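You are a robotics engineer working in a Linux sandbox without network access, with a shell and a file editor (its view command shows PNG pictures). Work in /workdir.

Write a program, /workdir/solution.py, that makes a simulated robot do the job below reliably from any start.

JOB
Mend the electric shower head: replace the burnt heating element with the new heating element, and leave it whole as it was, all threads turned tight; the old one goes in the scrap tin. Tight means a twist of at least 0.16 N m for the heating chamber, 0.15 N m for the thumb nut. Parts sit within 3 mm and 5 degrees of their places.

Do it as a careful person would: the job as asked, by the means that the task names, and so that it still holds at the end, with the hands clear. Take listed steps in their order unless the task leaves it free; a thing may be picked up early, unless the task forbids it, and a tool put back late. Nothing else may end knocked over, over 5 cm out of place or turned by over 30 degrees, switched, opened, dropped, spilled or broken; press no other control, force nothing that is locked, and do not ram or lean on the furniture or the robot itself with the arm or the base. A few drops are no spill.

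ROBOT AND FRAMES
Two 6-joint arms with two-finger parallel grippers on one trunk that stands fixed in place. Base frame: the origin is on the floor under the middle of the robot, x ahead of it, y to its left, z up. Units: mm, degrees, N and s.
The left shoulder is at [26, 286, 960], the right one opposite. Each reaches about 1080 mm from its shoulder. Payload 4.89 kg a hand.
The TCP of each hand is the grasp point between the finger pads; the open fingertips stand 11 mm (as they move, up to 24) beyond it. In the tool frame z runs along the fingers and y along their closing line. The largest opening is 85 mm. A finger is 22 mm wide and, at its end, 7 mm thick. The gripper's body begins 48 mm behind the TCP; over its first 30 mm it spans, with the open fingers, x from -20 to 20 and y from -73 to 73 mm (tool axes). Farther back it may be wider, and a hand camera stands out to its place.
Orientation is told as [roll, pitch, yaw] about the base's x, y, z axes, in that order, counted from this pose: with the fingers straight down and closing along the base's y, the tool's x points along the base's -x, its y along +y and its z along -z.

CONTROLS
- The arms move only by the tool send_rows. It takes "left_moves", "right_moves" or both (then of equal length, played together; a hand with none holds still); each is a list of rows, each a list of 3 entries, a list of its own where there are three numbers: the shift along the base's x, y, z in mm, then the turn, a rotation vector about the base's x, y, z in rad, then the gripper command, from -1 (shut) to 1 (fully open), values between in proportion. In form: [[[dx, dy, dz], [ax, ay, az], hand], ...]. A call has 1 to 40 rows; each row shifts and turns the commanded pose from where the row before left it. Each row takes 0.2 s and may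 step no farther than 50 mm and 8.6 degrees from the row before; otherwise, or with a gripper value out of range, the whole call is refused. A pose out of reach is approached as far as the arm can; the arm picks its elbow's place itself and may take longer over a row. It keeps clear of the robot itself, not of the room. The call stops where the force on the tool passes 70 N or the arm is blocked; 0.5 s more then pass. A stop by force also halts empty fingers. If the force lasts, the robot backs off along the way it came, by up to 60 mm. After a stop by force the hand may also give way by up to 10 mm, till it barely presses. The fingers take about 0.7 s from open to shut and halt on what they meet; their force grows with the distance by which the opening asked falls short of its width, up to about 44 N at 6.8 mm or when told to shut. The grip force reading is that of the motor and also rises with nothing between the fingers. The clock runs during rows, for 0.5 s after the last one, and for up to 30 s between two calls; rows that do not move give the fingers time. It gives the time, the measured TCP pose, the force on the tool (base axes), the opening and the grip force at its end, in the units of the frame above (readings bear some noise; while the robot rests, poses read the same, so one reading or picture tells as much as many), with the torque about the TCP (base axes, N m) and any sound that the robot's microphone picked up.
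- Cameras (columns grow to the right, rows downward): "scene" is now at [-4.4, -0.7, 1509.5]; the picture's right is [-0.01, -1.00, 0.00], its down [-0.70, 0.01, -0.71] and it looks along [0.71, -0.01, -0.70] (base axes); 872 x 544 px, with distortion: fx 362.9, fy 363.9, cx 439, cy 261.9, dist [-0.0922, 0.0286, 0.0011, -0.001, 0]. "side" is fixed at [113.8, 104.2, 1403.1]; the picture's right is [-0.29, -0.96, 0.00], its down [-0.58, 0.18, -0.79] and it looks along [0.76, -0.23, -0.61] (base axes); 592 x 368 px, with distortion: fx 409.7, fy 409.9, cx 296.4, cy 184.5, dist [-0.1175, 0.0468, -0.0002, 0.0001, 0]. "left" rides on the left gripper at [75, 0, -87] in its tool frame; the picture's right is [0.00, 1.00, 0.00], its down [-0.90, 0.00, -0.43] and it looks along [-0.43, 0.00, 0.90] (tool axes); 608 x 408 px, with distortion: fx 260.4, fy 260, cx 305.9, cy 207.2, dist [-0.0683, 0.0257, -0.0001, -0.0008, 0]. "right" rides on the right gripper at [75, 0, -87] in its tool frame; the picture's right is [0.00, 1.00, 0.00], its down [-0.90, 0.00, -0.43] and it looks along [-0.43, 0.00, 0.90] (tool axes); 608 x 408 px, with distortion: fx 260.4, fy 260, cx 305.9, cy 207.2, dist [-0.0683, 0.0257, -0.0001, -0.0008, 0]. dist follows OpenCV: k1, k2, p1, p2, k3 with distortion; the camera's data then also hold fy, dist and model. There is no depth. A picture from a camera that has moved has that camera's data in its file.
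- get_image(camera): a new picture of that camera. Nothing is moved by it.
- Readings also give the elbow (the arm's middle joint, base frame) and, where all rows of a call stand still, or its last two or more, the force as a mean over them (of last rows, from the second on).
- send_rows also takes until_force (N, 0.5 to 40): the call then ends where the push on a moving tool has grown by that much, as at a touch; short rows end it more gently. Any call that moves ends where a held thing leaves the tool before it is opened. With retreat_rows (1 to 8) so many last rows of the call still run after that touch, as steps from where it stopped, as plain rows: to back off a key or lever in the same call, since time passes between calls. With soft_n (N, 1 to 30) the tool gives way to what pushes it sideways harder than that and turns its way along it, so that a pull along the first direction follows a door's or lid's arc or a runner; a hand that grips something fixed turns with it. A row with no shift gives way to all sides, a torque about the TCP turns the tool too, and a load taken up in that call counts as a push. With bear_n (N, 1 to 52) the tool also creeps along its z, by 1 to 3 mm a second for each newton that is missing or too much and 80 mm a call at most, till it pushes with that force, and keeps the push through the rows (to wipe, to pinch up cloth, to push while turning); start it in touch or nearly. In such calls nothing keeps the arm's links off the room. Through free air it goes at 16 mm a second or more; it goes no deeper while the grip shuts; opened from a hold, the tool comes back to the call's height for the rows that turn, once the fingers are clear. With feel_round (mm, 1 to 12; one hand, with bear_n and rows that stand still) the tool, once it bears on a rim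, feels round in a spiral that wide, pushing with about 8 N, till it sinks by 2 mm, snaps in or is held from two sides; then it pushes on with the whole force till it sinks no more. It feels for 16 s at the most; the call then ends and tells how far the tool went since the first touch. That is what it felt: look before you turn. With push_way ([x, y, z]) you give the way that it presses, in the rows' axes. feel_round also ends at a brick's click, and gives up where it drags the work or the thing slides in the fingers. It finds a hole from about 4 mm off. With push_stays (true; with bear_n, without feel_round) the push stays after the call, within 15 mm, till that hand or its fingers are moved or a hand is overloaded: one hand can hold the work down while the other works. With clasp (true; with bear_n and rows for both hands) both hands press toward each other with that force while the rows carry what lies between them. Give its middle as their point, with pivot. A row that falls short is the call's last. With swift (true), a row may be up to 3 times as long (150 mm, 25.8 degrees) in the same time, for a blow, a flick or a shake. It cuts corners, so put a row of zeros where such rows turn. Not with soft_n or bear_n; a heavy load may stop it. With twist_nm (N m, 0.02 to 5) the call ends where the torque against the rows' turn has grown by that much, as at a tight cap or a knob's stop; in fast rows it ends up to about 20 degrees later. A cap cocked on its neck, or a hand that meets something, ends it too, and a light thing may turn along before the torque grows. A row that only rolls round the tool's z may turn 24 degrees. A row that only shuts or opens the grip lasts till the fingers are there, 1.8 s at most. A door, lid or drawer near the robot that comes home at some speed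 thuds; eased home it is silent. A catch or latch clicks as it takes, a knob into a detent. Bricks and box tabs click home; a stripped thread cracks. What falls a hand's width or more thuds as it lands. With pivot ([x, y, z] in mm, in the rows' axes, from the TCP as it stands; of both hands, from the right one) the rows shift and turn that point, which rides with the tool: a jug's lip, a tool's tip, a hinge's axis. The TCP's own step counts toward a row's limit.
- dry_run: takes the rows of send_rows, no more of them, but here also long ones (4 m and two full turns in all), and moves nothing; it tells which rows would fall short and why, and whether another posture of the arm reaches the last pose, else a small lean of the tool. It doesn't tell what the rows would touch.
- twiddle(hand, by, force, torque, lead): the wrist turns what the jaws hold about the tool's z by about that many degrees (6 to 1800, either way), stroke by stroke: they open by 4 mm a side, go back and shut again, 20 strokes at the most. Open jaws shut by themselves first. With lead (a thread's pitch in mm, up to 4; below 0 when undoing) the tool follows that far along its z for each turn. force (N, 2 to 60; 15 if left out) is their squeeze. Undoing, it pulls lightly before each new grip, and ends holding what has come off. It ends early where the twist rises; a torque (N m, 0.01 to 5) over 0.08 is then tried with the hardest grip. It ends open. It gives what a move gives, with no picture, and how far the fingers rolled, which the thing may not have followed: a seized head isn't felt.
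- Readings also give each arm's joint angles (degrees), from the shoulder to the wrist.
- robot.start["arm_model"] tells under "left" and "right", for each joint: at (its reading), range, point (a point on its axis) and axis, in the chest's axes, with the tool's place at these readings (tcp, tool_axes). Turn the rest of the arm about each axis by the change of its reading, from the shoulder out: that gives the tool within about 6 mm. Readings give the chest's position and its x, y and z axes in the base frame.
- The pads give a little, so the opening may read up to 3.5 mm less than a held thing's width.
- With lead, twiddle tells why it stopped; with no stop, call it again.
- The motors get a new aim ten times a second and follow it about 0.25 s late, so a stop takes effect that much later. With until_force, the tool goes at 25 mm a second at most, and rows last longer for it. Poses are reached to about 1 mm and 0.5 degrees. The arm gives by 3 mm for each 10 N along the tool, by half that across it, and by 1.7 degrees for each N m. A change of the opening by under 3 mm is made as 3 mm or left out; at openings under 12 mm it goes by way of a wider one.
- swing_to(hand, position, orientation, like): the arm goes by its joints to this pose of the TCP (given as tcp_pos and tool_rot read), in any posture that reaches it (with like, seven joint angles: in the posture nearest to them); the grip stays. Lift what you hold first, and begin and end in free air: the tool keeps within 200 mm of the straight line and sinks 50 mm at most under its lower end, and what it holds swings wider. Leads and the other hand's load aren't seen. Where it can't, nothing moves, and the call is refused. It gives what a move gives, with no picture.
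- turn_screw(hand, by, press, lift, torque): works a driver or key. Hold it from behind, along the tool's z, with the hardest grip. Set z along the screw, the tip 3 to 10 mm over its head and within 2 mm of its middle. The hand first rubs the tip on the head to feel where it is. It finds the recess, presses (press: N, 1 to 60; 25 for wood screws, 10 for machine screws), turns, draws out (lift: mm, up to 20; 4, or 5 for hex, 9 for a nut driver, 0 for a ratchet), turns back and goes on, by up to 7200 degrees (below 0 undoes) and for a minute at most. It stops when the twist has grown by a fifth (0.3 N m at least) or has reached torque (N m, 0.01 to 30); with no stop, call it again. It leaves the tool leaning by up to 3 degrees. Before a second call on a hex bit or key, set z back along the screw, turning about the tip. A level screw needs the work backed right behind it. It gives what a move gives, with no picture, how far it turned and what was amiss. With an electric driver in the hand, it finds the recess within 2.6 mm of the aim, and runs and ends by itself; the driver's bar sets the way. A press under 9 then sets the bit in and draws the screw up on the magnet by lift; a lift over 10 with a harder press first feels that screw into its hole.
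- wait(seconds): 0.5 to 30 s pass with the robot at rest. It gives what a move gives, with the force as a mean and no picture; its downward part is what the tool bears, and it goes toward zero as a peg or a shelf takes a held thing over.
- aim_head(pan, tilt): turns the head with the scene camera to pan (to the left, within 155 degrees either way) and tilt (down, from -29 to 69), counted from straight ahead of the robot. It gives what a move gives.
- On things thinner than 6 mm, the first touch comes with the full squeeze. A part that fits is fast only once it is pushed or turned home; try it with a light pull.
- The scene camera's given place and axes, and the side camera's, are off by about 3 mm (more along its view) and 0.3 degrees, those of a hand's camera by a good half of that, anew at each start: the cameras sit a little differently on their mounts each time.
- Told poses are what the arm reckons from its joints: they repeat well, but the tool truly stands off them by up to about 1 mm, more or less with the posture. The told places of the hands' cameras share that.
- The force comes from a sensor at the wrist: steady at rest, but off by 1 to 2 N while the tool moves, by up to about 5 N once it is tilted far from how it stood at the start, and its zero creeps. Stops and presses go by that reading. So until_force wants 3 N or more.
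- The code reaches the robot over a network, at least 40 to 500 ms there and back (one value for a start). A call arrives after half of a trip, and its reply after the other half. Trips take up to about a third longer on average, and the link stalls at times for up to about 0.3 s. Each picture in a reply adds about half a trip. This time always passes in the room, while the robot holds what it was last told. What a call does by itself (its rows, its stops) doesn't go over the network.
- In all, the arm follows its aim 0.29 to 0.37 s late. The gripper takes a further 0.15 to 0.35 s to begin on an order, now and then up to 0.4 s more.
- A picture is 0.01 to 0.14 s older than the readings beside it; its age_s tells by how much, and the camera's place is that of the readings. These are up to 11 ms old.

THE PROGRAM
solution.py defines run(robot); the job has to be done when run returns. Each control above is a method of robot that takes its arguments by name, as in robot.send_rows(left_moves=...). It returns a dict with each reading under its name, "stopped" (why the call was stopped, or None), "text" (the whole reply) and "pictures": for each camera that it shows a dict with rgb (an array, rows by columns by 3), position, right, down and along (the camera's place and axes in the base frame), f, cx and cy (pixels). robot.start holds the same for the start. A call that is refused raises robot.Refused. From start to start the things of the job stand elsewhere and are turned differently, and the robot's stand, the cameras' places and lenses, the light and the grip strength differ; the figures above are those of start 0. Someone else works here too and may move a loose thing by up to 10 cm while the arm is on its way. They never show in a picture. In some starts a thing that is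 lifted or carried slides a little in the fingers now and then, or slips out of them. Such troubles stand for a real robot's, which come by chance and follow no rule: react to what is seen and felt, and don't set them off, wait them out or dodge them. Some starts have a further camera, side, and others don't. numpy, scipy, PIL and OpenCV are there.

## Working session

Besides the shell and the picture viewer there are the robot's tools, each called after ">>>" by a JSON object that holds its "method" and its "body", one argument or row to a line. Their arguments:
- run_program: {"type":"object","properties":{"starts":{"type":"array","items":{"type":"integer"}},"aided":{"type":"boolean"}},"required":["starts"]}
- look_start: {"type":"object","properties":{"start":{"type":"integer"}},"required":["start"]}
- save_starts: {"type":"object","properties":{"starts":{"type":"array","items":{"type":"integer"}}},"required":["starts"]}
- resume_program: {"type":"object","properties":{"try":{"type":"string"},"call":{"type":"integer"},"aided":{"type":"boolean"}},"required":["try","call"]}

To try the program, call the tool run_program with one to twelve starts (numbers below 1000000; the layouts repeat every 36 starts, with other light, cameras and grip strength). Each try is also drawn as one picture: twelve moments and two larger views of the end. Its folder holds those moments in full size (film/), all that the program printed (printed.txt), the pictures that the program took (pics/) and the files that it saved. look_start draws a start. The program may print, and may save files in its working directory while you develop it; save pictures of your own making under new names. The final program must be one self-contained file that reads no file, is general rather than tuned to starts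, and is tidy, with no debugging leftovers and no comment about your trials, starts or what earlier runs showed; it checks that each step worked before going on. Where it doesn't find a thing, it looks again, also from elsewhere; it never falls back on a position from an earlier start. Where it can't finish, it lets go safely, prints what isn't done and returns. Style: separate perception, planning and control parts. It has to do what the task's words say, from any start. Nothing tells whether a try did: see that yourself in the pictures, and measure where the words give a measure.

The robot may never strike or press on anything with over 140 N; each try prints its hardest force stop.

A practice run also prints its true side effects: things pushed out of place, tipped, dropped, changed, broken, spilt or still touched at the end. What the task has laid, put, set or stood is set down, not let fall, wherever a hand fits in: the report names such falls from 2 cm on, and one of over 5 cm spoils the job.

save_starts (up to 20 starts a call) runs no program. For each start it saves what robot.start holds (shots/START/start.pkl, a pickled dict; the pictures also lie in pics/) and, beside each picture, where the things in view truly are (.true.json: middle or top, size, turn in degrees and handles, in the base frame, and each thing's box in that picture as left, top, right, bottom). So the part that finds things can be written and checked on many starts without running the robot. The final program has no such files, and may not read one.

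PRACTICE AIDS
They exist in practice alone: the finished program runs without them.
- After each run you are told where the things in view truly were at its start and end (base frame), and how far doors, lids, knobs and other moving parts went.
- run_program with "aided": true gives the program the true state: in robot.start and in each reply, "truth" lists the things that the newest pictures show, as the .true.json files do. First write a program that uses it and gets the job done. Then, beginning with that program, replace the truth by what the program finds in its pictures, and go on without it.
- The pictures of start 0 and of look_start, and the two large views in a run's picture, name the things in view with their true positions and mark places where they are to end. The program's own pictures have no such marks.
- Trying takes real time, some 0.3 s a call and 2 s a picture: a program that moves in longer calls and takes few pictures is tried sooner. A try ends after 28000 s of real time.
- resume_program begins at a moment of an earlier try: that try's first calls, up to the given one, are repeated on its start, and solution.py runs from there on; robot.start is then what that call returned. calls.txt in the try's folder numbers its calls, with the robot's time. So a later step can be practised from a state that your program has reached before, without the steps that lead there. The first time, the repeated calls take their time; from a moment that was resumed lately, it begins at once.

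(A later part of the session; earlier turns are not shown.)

```bash
cd /workdir && cat src/10_base.py src/20_things.py src/30_see.py
```

```text
"""Mend the electric shower head: swap its burnt heating element for the new one.

The left hand holds the shower head by its inlet pipe. The right hand unscrews the thumb nut, lays
the loose parts out on the table, unscrews the heating chamber, swaps the elements and builds the
head up again. Units are mm, degrees, N and N m, in the robot's base frame.

Parts of this file: geometry, the things of the job, perception, planning, control, the job.
"""
from contextlib import suppress
from copy import copy
from dataclasses import dataclass, field, replace
from functools import partial
from itertools import chain, product

import cv2
import numpy as np
from scipy import ndimage
from scipy.optimize import least_squares
from scipy.spatial.distance import cdist
from scipy.spatial.transform import Rotation

# ======================================================================================
# Geometry
# ======================================================================================

UP = np.array([0.0, 0.0, 1.0])
LEFTWARD = np.array([0.0, 1.0, 0.0])
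FINGERS_DOWN = np.diag([-1.0, 1.0, -1.0])
FINGER_WIDTH = 22.0
WRIST_RANGE = 166.0     # how far the last joint is turned either way


def turn(axis, degrees):
    """Rotation matrix about an axis."""
    axis = np.asarray(axis, float)
    return Rotation.from_rotvec(axis / np.linalg.norm(axis) * np.radians(degrees)).as_matrix()


def tool_axes(yaw, pitch=0.0, roll=0.0):
    """The tool's x, y and z axes (as columns) for an orientation as the robot tells it."""
    return Rotation.from_euler("xyz", [roll, pitch, yaw], degrees=True).as_matrix() @ FINGERS_DOWN


def heading(degrees):
    """Level unit vector (x, y)."""
    return np.array([np.cos(np.radians(degrees)), np.sin(np.radians(degrees))])


def bearing(vector):
    return float(np.degrees(np.arctan2(vector[1], vector[0])))


def wrap(degrees, period=360.0):
    return (degrees + period / 2) % period - period / 2


def at(xy, z):
    return np.array([xy[0], xy[1], z], float)


def distance(a, b):
    """Distance as seen from above."""
    return float(np.hypot(a[0] - b[0], a[1] - b[1]))


def ring(radius, z, count=24):
    angles = np.linspace(0, 2 * np.pi, count, endpoint=False)
    return np.stack([radius * np.cos(angles), radius * np.sin(angles), np.full(count, float(z))], 1)


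def grid(centre, half_x, half_y, step):
    x, y = np.meshgrid(np.arange(-half_x, half_x + 1e-6, step), np.arange(-half_y, half_y + 1e-6, step), indexing="ij")
    return np.stack([x + centre[0], y + centre[1]], -1)


def finger_reach(opening):
    """How far the fingertips stand beyond the TCP: they swing forward as they shut."""
    return float(np.sqrt(57.0 ** 2 - (opening / 2 - 5.4) ** 2) - 32.3)


@dataclass(frozen=True, eq=False)
class Pose:
    """Where the TCP is, and the tool's axes (as columns)."""
    position: np.ndarray
    axes: np.ndarray

    @classmethod
    def upright(cls, xy, z, yaw):
        return cls(at(xy, z), tool_axes(yaw))

    @property
    def yaw(self):
        return bearing(self.axes[:, 1]) - 90.0

    def point(self, local):
        return self.position + np.asarray(local, float) @ self.axes.T

    def local(self, point):
        return (point - self.position) @ self.axes

    def carrying(self, pose):
        """A pose that is given in this one's frame."""
        return Pose(self.point(pose.position), self.axes @ pose.axes)

    def shifted(self, shift):
        return Pose(self.position + shift, self.axes)

    def raised(self, height):
        return self.shifted(UP * height)

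    def at_least(self, z):
        """Raised to a level, unless it is higher."""
        return self.raised(max(z - self.position[2], 0.0))

    def advanced(self, length):
        """Shifted along the fingers."""
        return self.shifted(self.axes[:, 2] * length)

    def turned(self, axis, degrees, pivot):
        rotation = turn(axis, degrees)
        return Pose(pivot + rotation @ (self.position - pivot), rotation @ self.axes)


class Failure(Exception):
    """The job cannot be finished."""


class Setback(Exception):
    """Something was not as expected, and the step has to be tried afresh."""


class Blocked(Setback):
    """A hand did not get where it should."""


# ======================================================================================
# The things of the job
# ======================================================================================

TABLE_Z = 740.0
PIPE_HEIGHT, PIPE_RADIUS, PIPE_START, PIPE_END = 28.0, 10.5, 64.0, 106.0
PIPE_GRIP, PIPE_OPENING = 84.0, 40.0
BODY_RADIUS, BODY_HEIGHT = 50.0, 50.0
STUD_RADIUS, STUD_TOP = 4.0, 116.0
SOCKET_TOP, RING_TOP = 22.0, 26.0
FACE_ROOF, FACE_TOP = 32.0, 86.0    # depth of the spray face's hollow, and the height of its top when it is fitted
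BLOCK_SIDE, BLOCK_BASE, BLOCK_STEP, BLOCK_TOP, ELEMENT_IN_BLOCK = 69.5, 8.0, 44.0, 20.0, 9.0
TIN_LENGTH, TIN_WIDTH, TIN_RIM, TIN_FLOOR = 120.0, 90.0, 32.0, 3.5
CLUTTER_HEIGHT = 90.0
LEAFLET_AREA, LEAFLET_HEIGHT, LEAFLET_SLOPE = 200.0 ** 2, 275.0, 2.0     # it leans away from its front edge
STANDING, LYING, UPSIDE_DOWN = 0, 90, 180       # the tilts with which a part can rest


@dataclass(frozen=True)
class Part:
    """A round part of the shower head. Heights are counted from its own foot."""
    name: str
    steps: tuple            # its outline, as (radius, from height, to height) of stacked cylinders
    seat: float             # height of its foot over the table when it is fitted
    width: float            # diameter where the fingers take it
    tips: float             # height of the fingertips when they hold it
    squeeze: float = 0.0    # opening asked of the fingers while they hold it
    pitch: float = 0.0      # of its thread
    thread: float = 0.0     # how far it rises before it leaves its thread
    pace: float = 0.0       # how far it is screwed on in one row
    least_twist: float = 0.0
    twist: float = 0.0      # what it is tightened to
    stands: bool = True     # on its own foot

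    @property
    def radius(self):
        return max(step[0] for step in self.steps)

    @property
    def height(self):
        return max(step[2] for step in self.steps)

    @property
    def hang(self):
        """How far its foot is beyond the TCP when it is held."""
        return self.tips + finger_reach(self.width)

    @property
    def strokes(self):
        """How many strokes of the wrist are ample for its thread."""
        return int(self.thread / self.pitch * 180 / WRIST_RANGE) + 5

    def resting(self, tilt):
        """Its pose in the frame of a spot on which it rests with some tilt."""
        radius, low, high = max(self.steps)
        foot = {STANDING: (0, 0, 0), LYING: (-(low + high) / 2, 0, radius), UPSIDE_DOWN: (0, 0, self.height)}[tilt]
        return Pose(np.array(foot, float), turn(LEFTWARD, tilt))

    def pose_on(self, spot):
        return spot.pose.carrying(self.resting(spot.tilt))


NUT = Part("thumb nut", ((12.8, 0, 14),), seat=106, width=25.3, tips=2.0,
           pitch=1.25, thread=8.0, pace=14.0, least_twist=0.15, twist=0.25)
SEAL = Part("seal ring", ((11.4, 0, 8),), seat=98, width=22.9, tips=2.0, squeeze=18.0)
FACE = Part("spray face", ((50, 0, 18), (47.5, 18, 36), (14.3, 36, 48)), seat=50, width=28.7, tips=38.5)
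SIEVE = Part("sieve disc", ((32, 0, 3), (10.8, 3, 14)), seat=70, width=21.5, tips=5.5)
CHAMBER = Part("heating chamber", ((24, 0, 58), (STUD_RADIUS, 58, 104)), seat=12, width=47.5, tips=44.0,
               pitch=3.0, thread=6.0, pace=9.0, least_twist=0.16, twist=0.24)
OLD = Part("burnt heating element", ((7, 0, 9), (12.4, 9, 53)), seat=13, width=24.8, tips=38.0, stands=False)
NEW = replace(OLD, name="new heating element")
PARTS = (NUT, SEAL, FACE, SIEVE, CHAMBER, OLD, NEW)
RINGS = (NUT, SEAL)     # both their ends look alike
RING_LEAN = -60.0       # of fingers that take a ring from its edge and stand it up, with the camera uppermost


@dataclass(eq=False)
class Spot:
    """Where a thing is on the table, and how it is turned."""
    xy: np.ndarray
    yaw: float = 0.0
    tilt: int = STANDING
    base: float = 0.0       # the height of what it has come to rest on, if that is not the table itself

    @property
    def pose(self):
        return Pose(at(self.xy, TABLE_Z + self.base), turn(UP, self.yaw))

    def point(self, along, across, height):
        return self.pose.point((along, across, height))

    def carries(self, pose, other):
        """What becomes of a pose that goes along with the thing to another spot."""
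        return pose.turned(UP, other.yaw - self.yaw, self.pose.position).shifted(at(other.xy - self.xy, 0))

    def move_to(self, other):
        """Take another's place. Returns how far a point a hand's width from the middle has come by that, at most."""
        shift = distance(self.xy, other.xy) + abs(wrap(other.yaw - self.yaw))
        self.xy, self.yaw = other.xy, other.yaw
        return shift


@dataclass(eq=False)
class Grasp:
    """How a part sits in the fingers, with its foot at a point of the tool's frame."""
    part: Part
    foot: np.ndarray
    lean: float = 0.0       # how far the fingers point ahead of straight down while the part is upright
    spin: float = 0.0       # the part's yaw less the tool's

    @classmethod
    def planned(cls, part, lean=0.0):
        """Upright fingers take a part in their middle, leaning ones nearer to their lower corner."""
        corner = min(FINGER_WIDTH / 2 * abs(np.sin(np.radians(lean))), 0.6 * part.height)
        from_tips = (5.0 * np.sign(lean), 0.0, part.tips + corner)
        return cls(part, UP * finger_reach(part.width) + turn(LEFTWARD, lean) @ from_tips, lean)

    def taken(self, tool, pose):
        """As it has come out for a part in a pose. The fingers centre it along their closing line only."""
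        return replace(self, foot=tool.local(pose.position) * (1, 0, 1), spin=pose.yaw - tool.yaw)

    @property
    def in_hand(self):
        """The part's pose in the tool's frame."""
        return Pose(self.foot, turn(LEFTWARD, self.lean) @ FINGERS_DOWN)

    def pose(self, tool):
        """The part's own pose, for a pose of the tool."""
        return tool.carrying(self.in_hand)

    def around(self, pose, yaw):
        """The tool's pose, with some yaw, that holds the part in a pose."""
        axes = pose.axes @ turn(UP, bearing(at(heading(yaw + 90), 0) @ pose.axes) - 90) @ self.in_hand.axes.T
        return Pose(pose.position - axes @ self.foot, axes)

    @property
    def lays(self):
        """Whether the part is set down on its edge, because the hand would meet the table if it were stood up."""
        return self.part in RINGS and not RING_LEAN <= self.lean < 45

    def spot(self, xy, yaw):
        """How the part rests once the tool has set it down with some yaw."""
        return Spot(xy, yaw + 180 * (self.lean < 0), LYING) if self.lays else Spot(xy, yaw + self.spin)

    def over(self, xy, height, yaw):
        """The tool's pose, with some yaw, that holds the part so high over a place on the table."""
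        return self.around(self.part.pose_on(self.spot(xy, yaw)).raised(height), yaw)

    def balls(self):
        """Balls (x, y, z, radius in the tool's frame) that cover the part."""
        balls = []
        for radius, low, high in self.part.steps:
            size = min(radius, 8.0)
            for height in np.linspace(low + size, max(high - size, low + size), 1 + int((high - low) / 16)):
                balls += [(*centre, size + 1.0) for centre in self.in_hand.point(ring(radius - size, height, 1 + int(radius / 3)))]
        return np.array(balls)


@dataclass(eq=False)
class Layout:
    """All that is known of the table and the things on it. The head's yaw is the way its pipe points."""
    table: object = None
    head: Spot = None
    block: Spot = None
    tin: Spot = None
    fitted: list = field(default_factory=lambda: [OLD, CHAMBER, SIEVE, FACE, SEAL, NUT])
    laid: dict = field(default_factory=dict)
    in_block: list = field(default_factory=lambda: [NEW])
    in_tin: list = field(default_factory=list)

    @property
    def head_top(self):
        return max([BODY_HEIGHT] + [part.seat + part.height for part in self.fitted])

    @property
    def tallest(self):
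        """The height of the tallest thing that can be shifted on the table."""
        return max([self.head_top, ELEMENT_IN_BLOCK + NEW.height] + [part.height for part in self.laid])

    def has(self, part):
        """Whether it is known where a part rests."""
        return any(part in place for place in (self.fitted, self.laid, self.in_block, self.in_tin))

    def pose_of(self, part):
        """Of a part that is in the head, in the block or on the table."""
        if part in self.fitted:
            return self.head.pose.raised(part.seat)
        if part in self.in_block:
            return self.block.pose.raised(ELEMENT_IN_BLOCK)
        return part.pose_on(self.laid[part])

    def take(self, part):
        """Note that a part has been taken from where it rested."""
        self.laid.pop(part, None)
        for parts in (self.fitted, self.in_block):
            if part in parts:
                parts.remove(part)

    def map_clutter(self):
        self.table.sort_out([(self.head.xy, 125), (self.block.xy, 65), (self.tin.xy, 100)])

    def places(self, but=None):
        """Where the things stand that have been found."""
        return [spot.xy for spot in (self.head, self.block, self.tin, *self.laid.values()) if spot and spot is not but]

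    def obstacles(self, but=()):
        return np.concatenate([self.posts(but), self.table.clutter])

    def posts(self, but=()):
        """Upright cylinders (x, y, radius, top) that cover the things of the job, but for those named."""
        def stack(xy, foot, part):
            return [(*xy, radius, TABLE_Z + foot + high) for radius, _, high in part.steps if part not in but]

        def post(spot, along, across, radius, height):
            return (*spot.point(along, across, 0)[:2], radius, TABLE_Z + height)

        posts = []
        if "head" not in but:
            posts += [post(self.head, 0, 0, BODY_RADIUS, BODY_HEIGHT), post(self.head, -60, 0, 16, 36)]
            posts += [post(self.head, along, 0, 14, PIPE_HEIGHT + 13) for along in (56, 70, 84, 98) if "pipe" not in but]
            for part in self.fitted:
                posts += stack(self.head.xy, part.seat, part)
        for part, spot in self.laid.items():
            if spot.tilt != LYING:
                posts += stack(spot.xy, spot.base, part)
            elif part not in but:
                posts += [(*part.pose_on(spot).point(UP * z)[:2], radius + 2, TABLE_Z + part.radius + radius)
                          for radius, low, high in part.steps for z in np.linspace(low, high, 7)[1::2]]
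        posts += [post(self.block, 0, 0, BLOCK_SIDE * 0.71, BLOCK_BASE), post(self.block, 0, 0, BLOCK_STEP * 0.71, BLOCK_TOP)]
        for part in self.in_block:
            posts += stack(self.block.xy, ELEMENT_IN_BLOCK, part)
        for side in (-0.5, 0.5):
            for share in np.linspace(-0.5, 0.5, 15):
                posts += [post(self.tin, share * TIN_LENGTH, side * TIN_WIDTH, 3, TIN_RIM),
                          post(self.tin, side * TIN_LENGTH, share * TIN_WIDTH, 3, TIN_RIM)]
        return np.array(posts)

# ======================================================================================
# Perception
# ======================================================================================

FAINT_EDGE = 0.014      # change of colour for each pixel that grain and noise stay under


def ramp(values, low, high):
    """0 at low and 1 at high, whichever of them is the larger."""
    return np.clip((values - low) / (high - low), 0.0, 1.0)


class View:
    """One picture with its camera, its colours and the pixels that the robot itself hides."""

    def __init__(self, picture, arms, hand=None):
        """arms maps each hand to (pose, opening, ball centres, ball radii); hand is the one it rides on."""
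        self.rgb = np.asarray(picture["rgb"], np.float32) / 255
        self.focal = np.array([picture["f"], picture.get("fy", picture["f"])])
        self.middle = np.array([picture["cx"], picture["cy"]])
        self.dist = np.array(picture.get("dist", np.zeros(5)), float)
        self.told_position = np.array(picture["position"], float)
        self.told_axes = np.array([picture["right"], picture["down"], picture["along"]], float).T
        self.position, self.axes = self.told_position, self.told_axes
        self.arms, self.hand = arms, hand
        self.tool = arms[hand][0] if hand else None
        self.in_the_way = ()
        self._maps = {}

    def correct(self, mount):
        """Apply the error of the camera's mount: a shift and a rotation vector in the tool's axes."""
        self.position = self.told_position + self.tool.axes @ mount[:3]
        self.axes = Rotation.from_rotvec(self.tool.axes @ mount[3:]).as_matrix() @ self.told_axes
        return self

    def _masked_anew(self, **changes):
        view = copy(self)
        vars(view).update(changes, _maps={name: image for name, image in self._maps.items() if name != "clear"})
        return view

    def close_up(self):
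        """The view of what the hand holds, which the other arm does not hide."""
        return self._masked_anew(arms={self.hand: self.arms[self.hand]})

    def past(self, grasp):
        """The view of what lies beyond a held part."""
        pose = grasp.pose(self.tool)
        return self._masked_anew(in_the_way=[pose.point(np.concatenate([ring(radius + 1, low), ring(radius + 1, high)]))
                                             for radius, low, high in grasp.part.steps])

    def between(self, posts):
        """The view of what is neither behind some upright cylinders (x, y, radius, top) nor in the fingers' blur."""
        solids = [np.concatenate([ring(radius + 1.5, z) for z in (TABLE_Z, top)]) + (x, y, 0) for x, y, radius, top in posts]
        fingers = [self.tool.point(corners) for corners in gripper_solids(self.arms[self.hand][1] - 5)]
        return self._masked_anew(in_the_way=solids + fingers)

    def pixel_size(self, point):
        return float(np.linalg.norm(point - self.position) / self.focal[0])

    def in_picture(self, point, margin):
        """Whether a point is in the field of view, or within some mm of it."""
        return bool(np.all(np.abs(self.project(point) - self.middle) < self.middle + margin / self.pixel_size(point)))

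    def project(self, points):
        """Pixels of points; those far outside the field of view come out far outside the picture."""
        local = (np.asarray(points, float) - self.position) @ self.axes
        depth = np.maximum(local[..., 2], 1e-3)
        x, y = local[..., 0] / depth, local[..., 1] / depth
        r2 = np.minimum(x * x + y * y, 3.0)
        k1, k2, p1, p2, k3 = self.dist
        gain = 1 + r2 * (k1 + r2 * (k2 + r2 * k3))
        x, y = np.clip(x, -9, 9), np.clip(y, -9, 9)
        bent = np.stack([x * gain + 2 * p1 * x * y + p2 * (r2 + 2 * x * x),
                         y * gain + p1 * (r2 + 2 * y * y) + 2 * p2 * x * y], -1)
        return bent * self.focal + self.middle

    def rays(self, pixels):
        matrix = np.array([[self.focal[0], 0, self.middle[0]], [0, self.focal[1], self.middle[1]], [0, 0, 1]])
        flat = cv2.undistortPointsIter(np.asarray(pixels, float).reshape(-1, 1, 2), matrix, self.dist,
                                       None, None, (3, 30, 1e-7)).reshape(-1, 2)
        return np.column_stack([flat, np.ones(len(flat))]) @ self.axes.T

    def on_level(self, pixels, z):
        """Where the rays of these pixels meet the level z."""
        rays = self.rays(pixels)
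        return self.position + rays * ((z - self.position[2]) / rays[:, 2:])

    @staticmethod
    def read(image, pixels):
        """Values of an image between its pixels; zero outside it."""
        shape = pixels.shape[:-1]
        flat = pixels.reshape(-1, 2).astype(np.float32)
        flat = np.concatenate([flat, np.zeros((1024 - len(flat) % 1024, 2), np.float32)]).reshape(-1, 1024, 2)
        values = cv2.remap(image, flat, None, cv2.INTER_LINEAR, borderMode=cv2.BORDER_CONSTANT)
        return values.reshape((-1,) + image.shape[2:])[:int(np.prod(shape))].reshape(shape + image.shape[2:])

    def map(self, name):
        """An image that tells for each pixel how far it is 'clear' of the robot or of some colour, or its 'slant'."""
        if name not in self._maps:
            self._maps.update({"clear": self._clear, "slant": self._slant}.get(name, self._colours)())
        return self._maps[name]

    def _slant(self):
        """The way in which the colour changes, as a vector of twice the angle that is short where it is faint."""
        smooth = cv2.GaussianBlur(np.sqrt(self.rgb + 0.02), (0, 0), 0.7)
        dx, dy = (cv2.Sobel(smooth, -1, *order, scale=1 / 8) for order in ((1, 0), (0, 1)))
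        xx, yy, xy = (cv2.GaussianBlur((a * b).sum(2), (0, 0), 0.8) for a, b in ((dx, dx), (dy, dy), (dx, dy)))
        return dict(slant=np.dstack([xx - yy, 2 * xy]) / (xx + yy + FAINT_EDGE ** 2)[..., None])

    def edges_near(self, pixels, normals, reach):
        """Along each normal, the offset of the sharpest change of colour within reach, and how plain it is."""
        offsets = np.arange(-reach - 1.0, reach + 1.01, 0.25)
        across = pixels[:, None] + normals[:, None] * offsets[:, None]
        along = normals[:, None, ::-1] * (1, -1)
        colours = np.mean([self.read(self.rgb, across + along * side) for side in (-1.0, 0.0, 1.0)], 0)
        change = np.linalg.norm(ndimage.gaussian_filter1d(colours, 2.2, axis=1, order=1, mode="nearest"), axis=2) * 4
        peaks = (change[:, 1:-1] > change[:, :-2]) & (change[:, 1:-1] >= change[:, 2:]) & (np.abs(offsets[1:-1]) <= reach)
        best = np.argmax(peaks * change[:, 1:-1] * np.exp(-(offsets[1:-1] / reach) ** 2), 1)
        rows = np.arange(len(best))
        before, top, after = (change[rows, best + step] for step in range(3))
        between = 0.125 * (after - before) / np.maximum(2 * top - before - after, 1e-9)
        plain = peaks[rows, best] * ramp(top, FAINT_EDGE, 4 * FAINT_EDGE) * (self.read(self.map("clear"), pixels) > 0.99)
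        return offsets[best + 1] + np.clip(between, -0.25, 0.25), plain

    def _colours(self):
        hue, sat, val = cv2.split(cv2.cvtColor(cv2.GaussianBlur(self.rgb, (0, 0), 0.7), cv2.COLOR_RGB2HSV))
        hue = wrap(hue - 90) + 90

        def hues(low, high, soft):
            return ramp(hue, low - soft, low) * ramp(hue, high + soft, high)

        # Cameras differ in their colour cast, so wood is told by the tint that most of the tan pixels have.
        # Where it is overexposed, it turns pale and yellow.
        tan = hues(24.5, 46, 3) * ramp(sat, 0.18, 0.27) * ramp(sat, 0.74, 0.64) * self.map("clear") > 0.5
        wood_hue, wood_sat = (np.median(hue[tan]), np.median(sat[tan])) if tan.mean() > 0.05 else (31.0, 0.45)
        tint = sat / wood_sat / (1 - 0.5 * ramp(val, 0.94, 1.0))
        maps = dict(
            wood=hues(min(wood_hue - 6, 26), 61, 3) * ramp(tint, 0.58, 0.72) * ramp(sat, 0.76, 0.66) * ramp(val, 0.15, 0.28),
            floor=hues(13, 22, 3) * ramp(sat, 0.55, 0.68),
            red=hues(-12, 10, 5) * ramp(sat, 0.30, 0.48) * ramp(val, 0.06, 0.14))
        return {name: image.astype(np.float32) for name, image in maps.items()}

    def _clear(self):
        clear = np.ones(self.rgb.shape[:2], np.uint8)
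        solids = list(self.in_the_way)
        for hand, (pose, opening, centres, radii) in self.arms.items():
            if hand == self.hand:
                solids += [pose.point(corners) for corners in gripper_solids(opening)]
            else:
                solids += [self._outline(centre, radius + 3) for centre, radius in zip(centres, radii)]
        for points in solids:
            points = points[(points - self.position) @ self.axes[:, 2] > 5]
            if len(points) > 2:
                cv2.fillConvexPoly(clear, cv2.convexHull(np.round(self.project(points)).astype(np.int32)), 0)
        return dict(clear=cv2.erode(clear, np.ones((5, 5)), borderValue=0).astype(np.float32))

    def _outline(self, centre, radius):
        sight = centre - self.position
        across = np.linalg.svd(sight[None])[2][1:]
        return centre + ring(radius * 1.08, 0, 12)[:, :2] @ across


def gripper_solids(opening):
    """Corners (tool frame) of convex pieces that cover the gripper as its own camera sees it."""
    half, tip = opening / 2, finger_reach(opening)

    def plate(outline, x=11.0):
        return np.array([(x, y, z) for y, z in outline], float)

    pad = [(y, z) for y in (half, half + 7.5) for z in (tip - 3, tip - 38)]
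    heel = [(half + 6, tip - 11), (half + 11.5, tip - 13), (half + 15, tip - 45), (half, tip - 45)]
    links = [(half - 1, tip - 42), (half + 32, tip - 44), (half + 34, tip - 52), (max(63, half + 34), -62), (min(half - 2, 16), -62)]
    fingers = [np.concatenate([plate(pad), plate(pad, -9.0)]), plate(heel), plate(links)]
    return [plate(product((-30, 30), (-52, -66)))] + [piece * (1, side, 1) for piece in fingers for side in (1, -1)]
```

```bash
cd /workdir && cat src/33_shape.py src/35_find.py
```

```text
@dataclass(frozen=True, eq=False)
class Turned:
    """A round piece. Its profile of (radius, height) goes up the outside and inward over the top."""
    profile: tuple
    place: Pose = Pose(np.zeros(3), np.eye(3))

    def lifted(self, height):
        return Turned(self.profile, self.place.raised(height))

    def strokes(self, eye):
        """Short pieces (n by 2 by 3) of the rims and outlines that show from there."""
        profile, eye = np.array(self.profile, float), self.place.local(eye)
        runs = np.diff(profile, axis=0)
        normals = runs[:, ::-1] * (1, -1) / np.linalg.norm(runs, axis=1, keepdims=True)
        toward, far, strokes = np.arctan2(eye[1], eye[0]), np.hypot(*eye[:2]), []

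        def spot(radius, z, angle):
            return np.stack(np.broadcast_arrays(radius * np.cos(toward + angle), radius * np.sin(toward + angle), z), -1)

        for (radius, z), below, above in zip(profile[1:], normals, normals[1:]):
            angles = np.linspace(0, 2 * np.pi, int(14 + 1.6 * radius), endpoint=False)
            lower, upper = (n[0] * (far * np.cos(angles) - radius) + n[1] * (eye[2] - z) > 0 for n in (below, above))
            convex = below[0] * above[1] > below[1] * above[0]
            shown = convex & ((lower != upper) | (lower & upper & (below @ above < 0.6)))
            strokes.append(spot(radius, z, angles[shown, None] + (-0.02, 0.02)))
        for start, run, normal in zip(profile, runs, normals):
            cosine = (start[0] - normal[1] * (eye[2] - start[1]) / max(normal[0], 1e-6)) / max(far, 1e-6)
            count = int(np.linalg.norm(run) / 4)
            if normal[0] > 0.3 and abs(cosine) < 1 and count:
                points = start + run * ((np.arange(count)[:, None, None] + [[0.45], [0.55]]) / count)
                strokes += [spot(points[..., 0], points[..., 1], side * np.arccos(cosine)) for side in (-1, 1)]
        return self.place.point(np.concatenate(strokes))

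    def hides(self, points, eye):
        """Which of some points lie behind this piece."""
        points, eye = self.place.local(points), self.place.local(eye)
        hidden = np.zeros(len(points), bool)
        for start, end in zip(self.profile, self.profile[1:]):
            for radius, z in np.linspace(start, end, 2 + int((end[1] - start[1]) / 5)) if end[1] > start[1] else ():
                share = (z - points[:, 2]) / (eye[2] - points[:, 2])
                crossing = points[:, :2] + share[:, None] * (eye[:2] - points[:, :2])
                hidden |= (share > 1e-3) & (share < 1) & (np.linalg.norm(crossing, axis=1) < radius - 0.4)
        return hidden


@dataclass(frozen=True, eq=False)
class Oblong:
    """A level rectangular edge without its corners. With a depth, the lower edges of its near sides show too."""
    length: float
    width: float
    z: float
    corner: float = 1.5
    depth: float = 0.0

    def strokes(self, eye):
        strokes = []
        for axis, side in product((0, 1), (-1, 1)):
            aside, half = np.roll((self.length / 2, self.width / 2), axis)
            heights = [self.z] + [self.z - self.depth] * bool(self.depth and side * eye[axis] > aside + 0.1 * eye[2])
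            for z, along in product(heights, np.linspace(self.corner - half, half - self.corner, int(3 + half / 3))):
                strokes.append([(*np.roll((side * aside, along + step), axis), z) for step in (-0.2, 0.2)])
        return np.array(strokes)

    def hides(self, points, eye):
        return np.zeros(len(points), bool)


@dataclass(frozen=True, eq=False)
class Shape:
    """How a thing looks: its pieces, the hindmost first, and pieces in front of them whose edges do not count."""
    pieces: tuple
    screens: tuple = ()
    period: float = 0.0     # the turn after which it looks the same again, unless it is round
    like: float = 0.48      # least share of its edges that a picture of the thing bears out

    def strokes(self, view, pose):
        """Short pieces of the edges that a view shows of the thing in a pose, in the thing's own frame."""
        eye, strokes = pose.local(view.position), np.zeros((0, 2, 3))
        for piece in self.pieces + self.screens:
            if piece not in self.screens:
                strokes = np.concatenate([strokes, piece.strokes(eye)])
            strokes = strokes[~piece.hides(strokes.mean(1), eye)]
        return strokes


def drum(radius, low, high, hole=0.0):
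    return Turned(((0, low), (radius, low), (radius, high), (hole, high)) + (((hole, high - 3),) if hole else ()))


def on_its_side(part):
    """The shiny nut mirrors the table. The borders between its uppermost facets show more plainly than its outline."""
    wall = [(radius - 0.2, z) for radius, low, high in part.steps for z in (low, high)]
    body = Turned(((0, 0), *wall, (0, part.height)), part.resting(LYING))
    if part is NUT:
        facets = [Oblong(part.height, width, 2 * part.radius - sag, 2.0) for width, sag in ((4, 0.2), (9, 0.8), (14, 2.1))]
        return Shape((body, *facets), period=180, like=0.38)
    return Shape((body,), period=180 if part in RINGS else 360)


PIPE = Turned(((PIPE_RADIUS, PIPE_START), (PIPE_RADIUS, PIPE_END), (0, PIPE_END)), Pose(UP * PIPE_HEIGHT, turn(LEFTWARD, 90)))
BODY_WALL = ((0, 0), (44, 0), (49.7, 12), (50.3, 26), (50.3, BODY_HEIGHT))
FACE_WALL = ((48.8, 18), (47.1, 35.6), (0, 35.6))
FACE_HUB = drum(14.3, 36, 47.8, 4.7)
ELEMENT = (drum(12.1, 9, 41), drum(12.15, 41, 53))
SHAPES = {
    NUT: Shape((drum(13.05, 0, 14, 4.5),)),
    SEAL: Shape((drum(11.4, 0, 8, 4.8),)),
    FACE: Shape((Turned(((0, 0), (50.2, 0)) + FACE_WALL), FACE_HUB)),
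    SIEVE: Shape((drum(32, 0, 2.6), drum(11, 2.6, 14, 4.8))),
    CHAMBER: Shape((drum(23.9, 0, 58), drum(3.8, 58, 103.5))),
    OLD: Shape(ELEMENT), NEW: Shape(ELEMENT)}
SEATED_SHAPES = {**SHAPES, FACE: Shape((Turned(FACE_WALL), FACE_HUB))}
LYING_SHAPES = {part: on_its_side(part) for part in (*RINGS, CHAMBER, OLD, NEW)}
SPARE = Shape(tuple(piece.lifted(ELEMENT_IN_BLOCK) for piece in ELEMENT))
BLOCK = Shape((Oblong(BLOCK_SIDE, BLOCK_SIDE, BLOCK_BASE), Oblong(BLOCK_STEP, BLOCK_STEP, BLOCK_TOP)) + SPARE.pieces, period=90)
SLOT = Shape((Oblong(15.5, 9.3, BLOCK_TOP),), period=180)
TIN = Shape((Oblong(TIN_LENGTH - 1, TIN_WIDTH - 1, TIN_RIM, corner=12, depth=TIN_RIM - 1),), period=180)


def part_shape(part, tilt):
    return (LYING_SHAPES if tilt == LYING else SHAPES)[part]


def head_shape(fitted):
    """The shower head, without its pipe, with some of its parts on it."""
    def on_seat(part, count=None):
        return tuple(piece.lifted(part.seat) for piece in SHAPES[part].pieces[:count] if part in fitted)

    if FACE in fitted:
        wall = BODY_WALL + tuple((radius, z + FACE.seat) for radius, z in FACE_WALL)
        pieces = (Turned(wall), FACE_HUB.lifted(FACE.seat)) + on_seat(SEAL) + on_seat(NUT)
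    else:
        pieces = (Turned(BODY_WALL + ((46.8, BODY_HEIGHT), (46.8, BODY_HEIGHT - 5))),)
        if CHAMBER in fitted:
            pieces += on_seat(CHAMBER, 1) + on_seat(SIEVE)
        else:
            pieces += (drum(19.5, RING_TOP - 12, RING_TOP, 15.5),) + on_seat(OLD) + on_seat(NEW)
    if CHAMBER in fitted and NUT not in fitted:
        pieces += (drum(3.8, max([SIEVE.seat] + [part.seat + part.height for part in fitted if part is not CHAMBER]), STUD_TOP - 0.5),)
    return Shape(pieces)


TILE = 60.0         # side of the squares in which the table is searched


def normals_of(ends):
    """Unit normals of strokes that are given by the pixels of their ends."""
    normals = (ends[:, 1] - ends[:, 0])[:, ::-1] * (1, -1)
    return normals / np.maximum(np.linalg.norm(normals, axis=1, keepdims=True), 1e-9)


def edge_scores(view, shape, pose, shifts=np.zeros((1, 3)), most=1000, in_sight=0.35):
    """For each shift of a pose, the share of the shape's edges that a view bears out."""
    strokes = pose.point(shape.strokes(view, pose))
    strokes = strokes[::1 + len(strokes) // most]
    x, y = normals_of(view.project(strokes)).T
    pixels = view.project(strokes.mean(1) + shifts[:, None])
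    clear = view.read(view.map("clear"), pixels)
    agreement = np.sum(view.read(view.map("slant"), pixels) * np.stack([x * x - y * y, 2 * x * y], 1), -1)
    return (clear * agreement).sum(1) / np.maximum(clear.sum(1), max(in_sight * len(strokes), 18))


def fit_edges(views, shape, place, guess, spread, reaches=(2.5, 1.5)):
    """The values, near a guess, for which the shape's edges lie best on those seen; place(values, view) is its pose."""
    values = guess = np.array(guess, float)
    for reach in reaches:
        seen = []
        for view in views:
            pose = place(values, view)
            strokes = shape.strokes(view, pose)
            ends = view.project(pose.point(strokes))
            normals = normals_of(ends)
            offsets, plain = view.edges_near(ends.mean(1), normals, reach)
            seen.append((view, strokes.mean(1), ends.mean(1) + normals * offsets[:, None], normals * plain[:, None]))

        def misfit(trial):
            misses = [np.sum((view.project(place(trial, view).point(points)) - pixels) * normals, 1)
                      for view, points, pixels, normals in seen]
            misses = np.concatenate(misses) / 0.4
            return np.concatenate([misses / (1 + misses ** 2) ** 0.4, (trial - guess) / spread])

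        values = least_squares(misfit, values, x_scale=spread, xtol=1e-6, ftol=1e-5).x
    return values


def fit_spot(view, shape, spot, spread=(4.0, 4.0, 4.0)):
    def trial(values):
        return replace(spot, xy=values[:2], yaw=values[2])

    return trial(fit_edges([view], shape, lambda values, _: trial(values).pose, [*spot.xy, spot.yaw], spread))


def level(places):
    return np.insert(np.reshape(places, (-1, 2)), 2, 0, axis=1)


def match(view, shape, guess, in_sight=0.35):
    """The shape's best fit to a view within a few pixels of a guess, however it is turned, as (score, spot)."""
    pixel = view.pixel_size(guess.point(0, 0, 30))
    shifts = level(grid((0, 0), 6 + 2 * pixel, 6 + 2 * pixel, 1.3 * pixel))
    yaws = guess.yaw + np.arange(-shape.period / 2, shape.period / 2 or 1, 2.5 * pixel + 1)
    scores = np.array([edge_scores(view, shape, replace(guess, yaw=yaw).pose, shifts, 300, in_sight) for yaw in yaws])
    best_yaw, best_shift = np.unravel_index(np.argmax(scores), scores.shape)
    spot = fit_spot(view, shape, replace(guess, xy=guess.xy + shifts[best_shift, :2], yaw=yaws[best_yaw]))
    return edge_scores(view, shape, spot.pose, in_sight=in_sight)[0], spot


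def red_patch_scores(view, places):
    """For each place, how far a view shows a red patch of the tin's size there."""
    def share(*rings):
        points = np.concatenate([ring(radius, TABLE_Z + z, 12) for radius, z in rings])
        return view.read(view.map("red"), view.project(level(places)[:, None] + points)).mean(1)

    return share((20, TIN_RIM), (40, TIN_RIM), (54, TIN_RIM)) - share((85, 10))


def likely_places(view, shape, tiles, count=4):
    """The places in some square tiles of the table, none close to another, where a view is most like a shape."""
    sought = SPARE if shape is BLOCK else shape
    yaws = range(0, 180, 15) if sought.period else [0]
    places, scores, found = [np.zeros((0, 2))], [np.zeros(0)], []
    for middle in tiles:
        if view.in_picture(at(middle, TABLE_Z), TILE):
            step = 4.0 if shape is TIN else 1.6 * view.pixel_size(at(middle, TABLE_Z + 30))
            shifts = level(grid((0, 0), TILE / 2, TILE / 2, step))
            places.append(middle + shifts[:, :2])
            scores.append(red_patch_scores(view, places[-1]) if shape is TIN else
                          np.max([edge_scores(view, sought, Spot(middle, yaw).pose, shifts, 90, 0.6) for yaw in yaws], 0))
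    places, scores = np.concatenate(places), np.concatenate(scores)
    while len(found) < count and scores.max(initial=0) > 0.1:
        found.append(places[np.argmax(scores)])
        scores[np.linalg.norm(places - found[-1], axis=1) < 15] = 0
    return found


def find_near(view, shape, guess):
    """Where a thing is, if that is within a few mm of a guess, else None."""
    score, spot = match(view, shape, guess)
    return spot if score > shape.like else None


def find_within(views, shape, tiles, others=()):
    """Where a thing is in some tiles of the table, but not at other things' places; None if it is not seen."""
    found = []
    for view in views:
        matches = [match(view, shape, Spot(xy), 0.6) for xy in likely_places(view, shape, tiles)
                   if all(distance(xy, other) > 25 for other in others)]
        found += [(score, spot, view) for score, spot in matches if score > shape.like - 0.04]

    def support(spot):
        return sum(max([score - 0.35 for score, each, seen_in in found if seen_in is view and distance(each.xy, spot.xy) < 50],
                       default=0) for view in views)

    def worth(entry):
        score, spot, view = entry
        return support(spot) + score - 0.05 * view.pixel_size(spot.point(0, 0, 0))

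    return max(found, key=worth)[1] if found else None


def stands_out(view, shape, pose):
    """By how much there is more bare wood round a shape than within it."""
    outline = view.project(pose.point(shape.strokes(view, pose).mean(1)))
    middle, hull = outline.mean(0), cv2.convexHull(outline.astype(np.float32))[:, 0]

    def share(pixels, of_wood):
        clear, wood = view.read(view.map("clear"), pixels), view.read(view.map("wood"), pixels)
        return clear @ (wood if of_wood else 1 - wood) / max(clear.sum(), 0.3 * len(pixels))

    return share(middle + 1.4 * (hull - middle), True) + share(middle + 0.6 * (outline - middle), False) - 1


def find_part(view, part, tiles):
    """Where a part stands or lies in some tiles of the table; None if it is not plainly seen."""
    found = []
    for tilt in [STANDING] * part.stands + [LYING] * (part in LYING_SHAPES):
        shape = part_shape(part, tilt)
        for score, spot in (match(view, shape, Spot(xy), 0.6) for xy in likely_places(view, shape, tiles)):
            contrast = stands_out(view, shape, spot.pose)
            if score > shape.like and contrast > 0.5:
                found.append((score + contrast / 2, replace(spot, tilt=tilt)))
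    return max(found, key=lambda pair: pair[0])[1] if found else None


def find_on_face(view, part, head):
    """Where a small part stands on the fitted spray face, turned toward its hub; None if it is not seen there."""
    shifts = grid((0, 0), 44, 44, 1.0).reshape(-1, 2)
    shifts = shifts[np.abs(np.linalg.norm(shifts, axis=1) - 34) < 11]
    best = shifts[np.argmax(edge_scores(view, SHAPES[part], Spot(head.xy, base=FACE_TOP).pose, level(shifts), 90, 0.6))]
    return find_near(view, SHAPES[part], Spot(head.xy + best, bearing(best), base=FACE_TOP))


def with_pipe(fitted):
    return Shape((PIPE,) + head_shape(fitted).pieces)


def find_pipe(view, head, fitted):
    """The head's place with the way its pipe points, or None if the pipe is not seen."""
    shape = Shape((PIPE,), screens=head_shape(fitted).pieces[:1])
    yaws = np.arange(-180.0, 180.0, 1.5)
    scores = [edge_scores(view, shape, Spot(head.xy, yaw).pose, in_sight=0.6)[0] for yaw in yaws]
    return fit_spot(view, with_pipe(fitted), Spot(head.xy, yaws[np.argmax(scores)])) if max(scores) > shape.like else None


def find_head(view, tiles, fitted):
    """Where the head is in some tiles of the table, if it is seen there with its pipe."""
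    spot = find_within([view], head_shape(fitted), tiles)
    return spot and find_pipe(view, spot, fitted)


def calibrate(views, head, fitted):
    """From views of the head from all round: its place, and the error of the hand camera's mount."""
    def place(values, view):
        view.correct(values[3:])
        return Spot(values[:2], values[2]).pose

    values = fit_edges(views, with_pipe(fitted), place, [*head.xy, head.yaw] + [0.0] * 6,
                       np.array([5, 5, 5, 1.6, 1.6, 2.5, 0.003, 0.003, 0.003]), reaches=(4.0, 2.5, 1.5, 1.5))
    return Spot(values[:2], values[2]), values[3:]


def find_shift(view, shape, pose, lowest, highest):
    """How a shape is shifted from a pose, or None if it is not seen there.

    One picture hardly tells a shift up or down from one away from the camera, and only the first is likely."""
    rises = np.arange(lowest, highest + 0.1, 0.5)
    scores = edge_scores(view, shape, pose, rises[:, None] * UP) - 0.004 * np.abs(rises)
    shift = fit_edges([view], shape, lambda shift, _: pose.shifted(shift), UP * rises[np.argmax(scores)], np.array([0.2, 0.2, 2.5]))
    return shift if shift[2] > lowest - 1 and edge_scores(view, shape, pose.shifted(shift))[0] > 0.75 * shape.like else None


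def find_held(view, grasp):
    """How a part sits in the fingers now, given how it sat before, or None if it is not seen there."""
    shift = find_shift(view.close_up(), SHAPES[grasp.part], grasp.pose(view.tool), -12.0, 12.0)
    return None if shift is None else replace(grasp, foot=grasp.foot + shift @ view.tool.axes)


def find_seated(view, head, part):
    """How far over its seat in the head a part is, or None if it is not seen there."""
    shift = find_shift(view, SEATED_SHAPES[part], head.pose.raised(part.seat), -3.0, 14.0)
    return None if shift is None else float(shift[2])


def lies_in_tin(view, tin):
    """Whether something that is not red covers as much of the tin's floor as a heating element does."""
    cells = grid((0, 0), TIN_LENGTH / 2 - 6, TIN_WIDTH / 2 - 6, 1.0)
    low, high = (view.project(tin.pose.point(np.insert(cells, 2, z, axis=2))) for z in (15.0, TIN_RIM))
    behind_wall = cv2.convexHull(high.reshape(-1, 2).astype(np.float32))
    inside = np.zeros(view.rgb.shape[:2], np.float32)
    cv2.fillConvexPoly(inside, np.round(behind_wall).astype(np.int32), 1.0)
    covered = view.read(inside * view.map("clear") * (1 - view.map("red")), low) > 0.6
    return bool(ndimage.binary_opening(covered, iterations=3).sum() > OLD.width * OLD.height / 2)
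```

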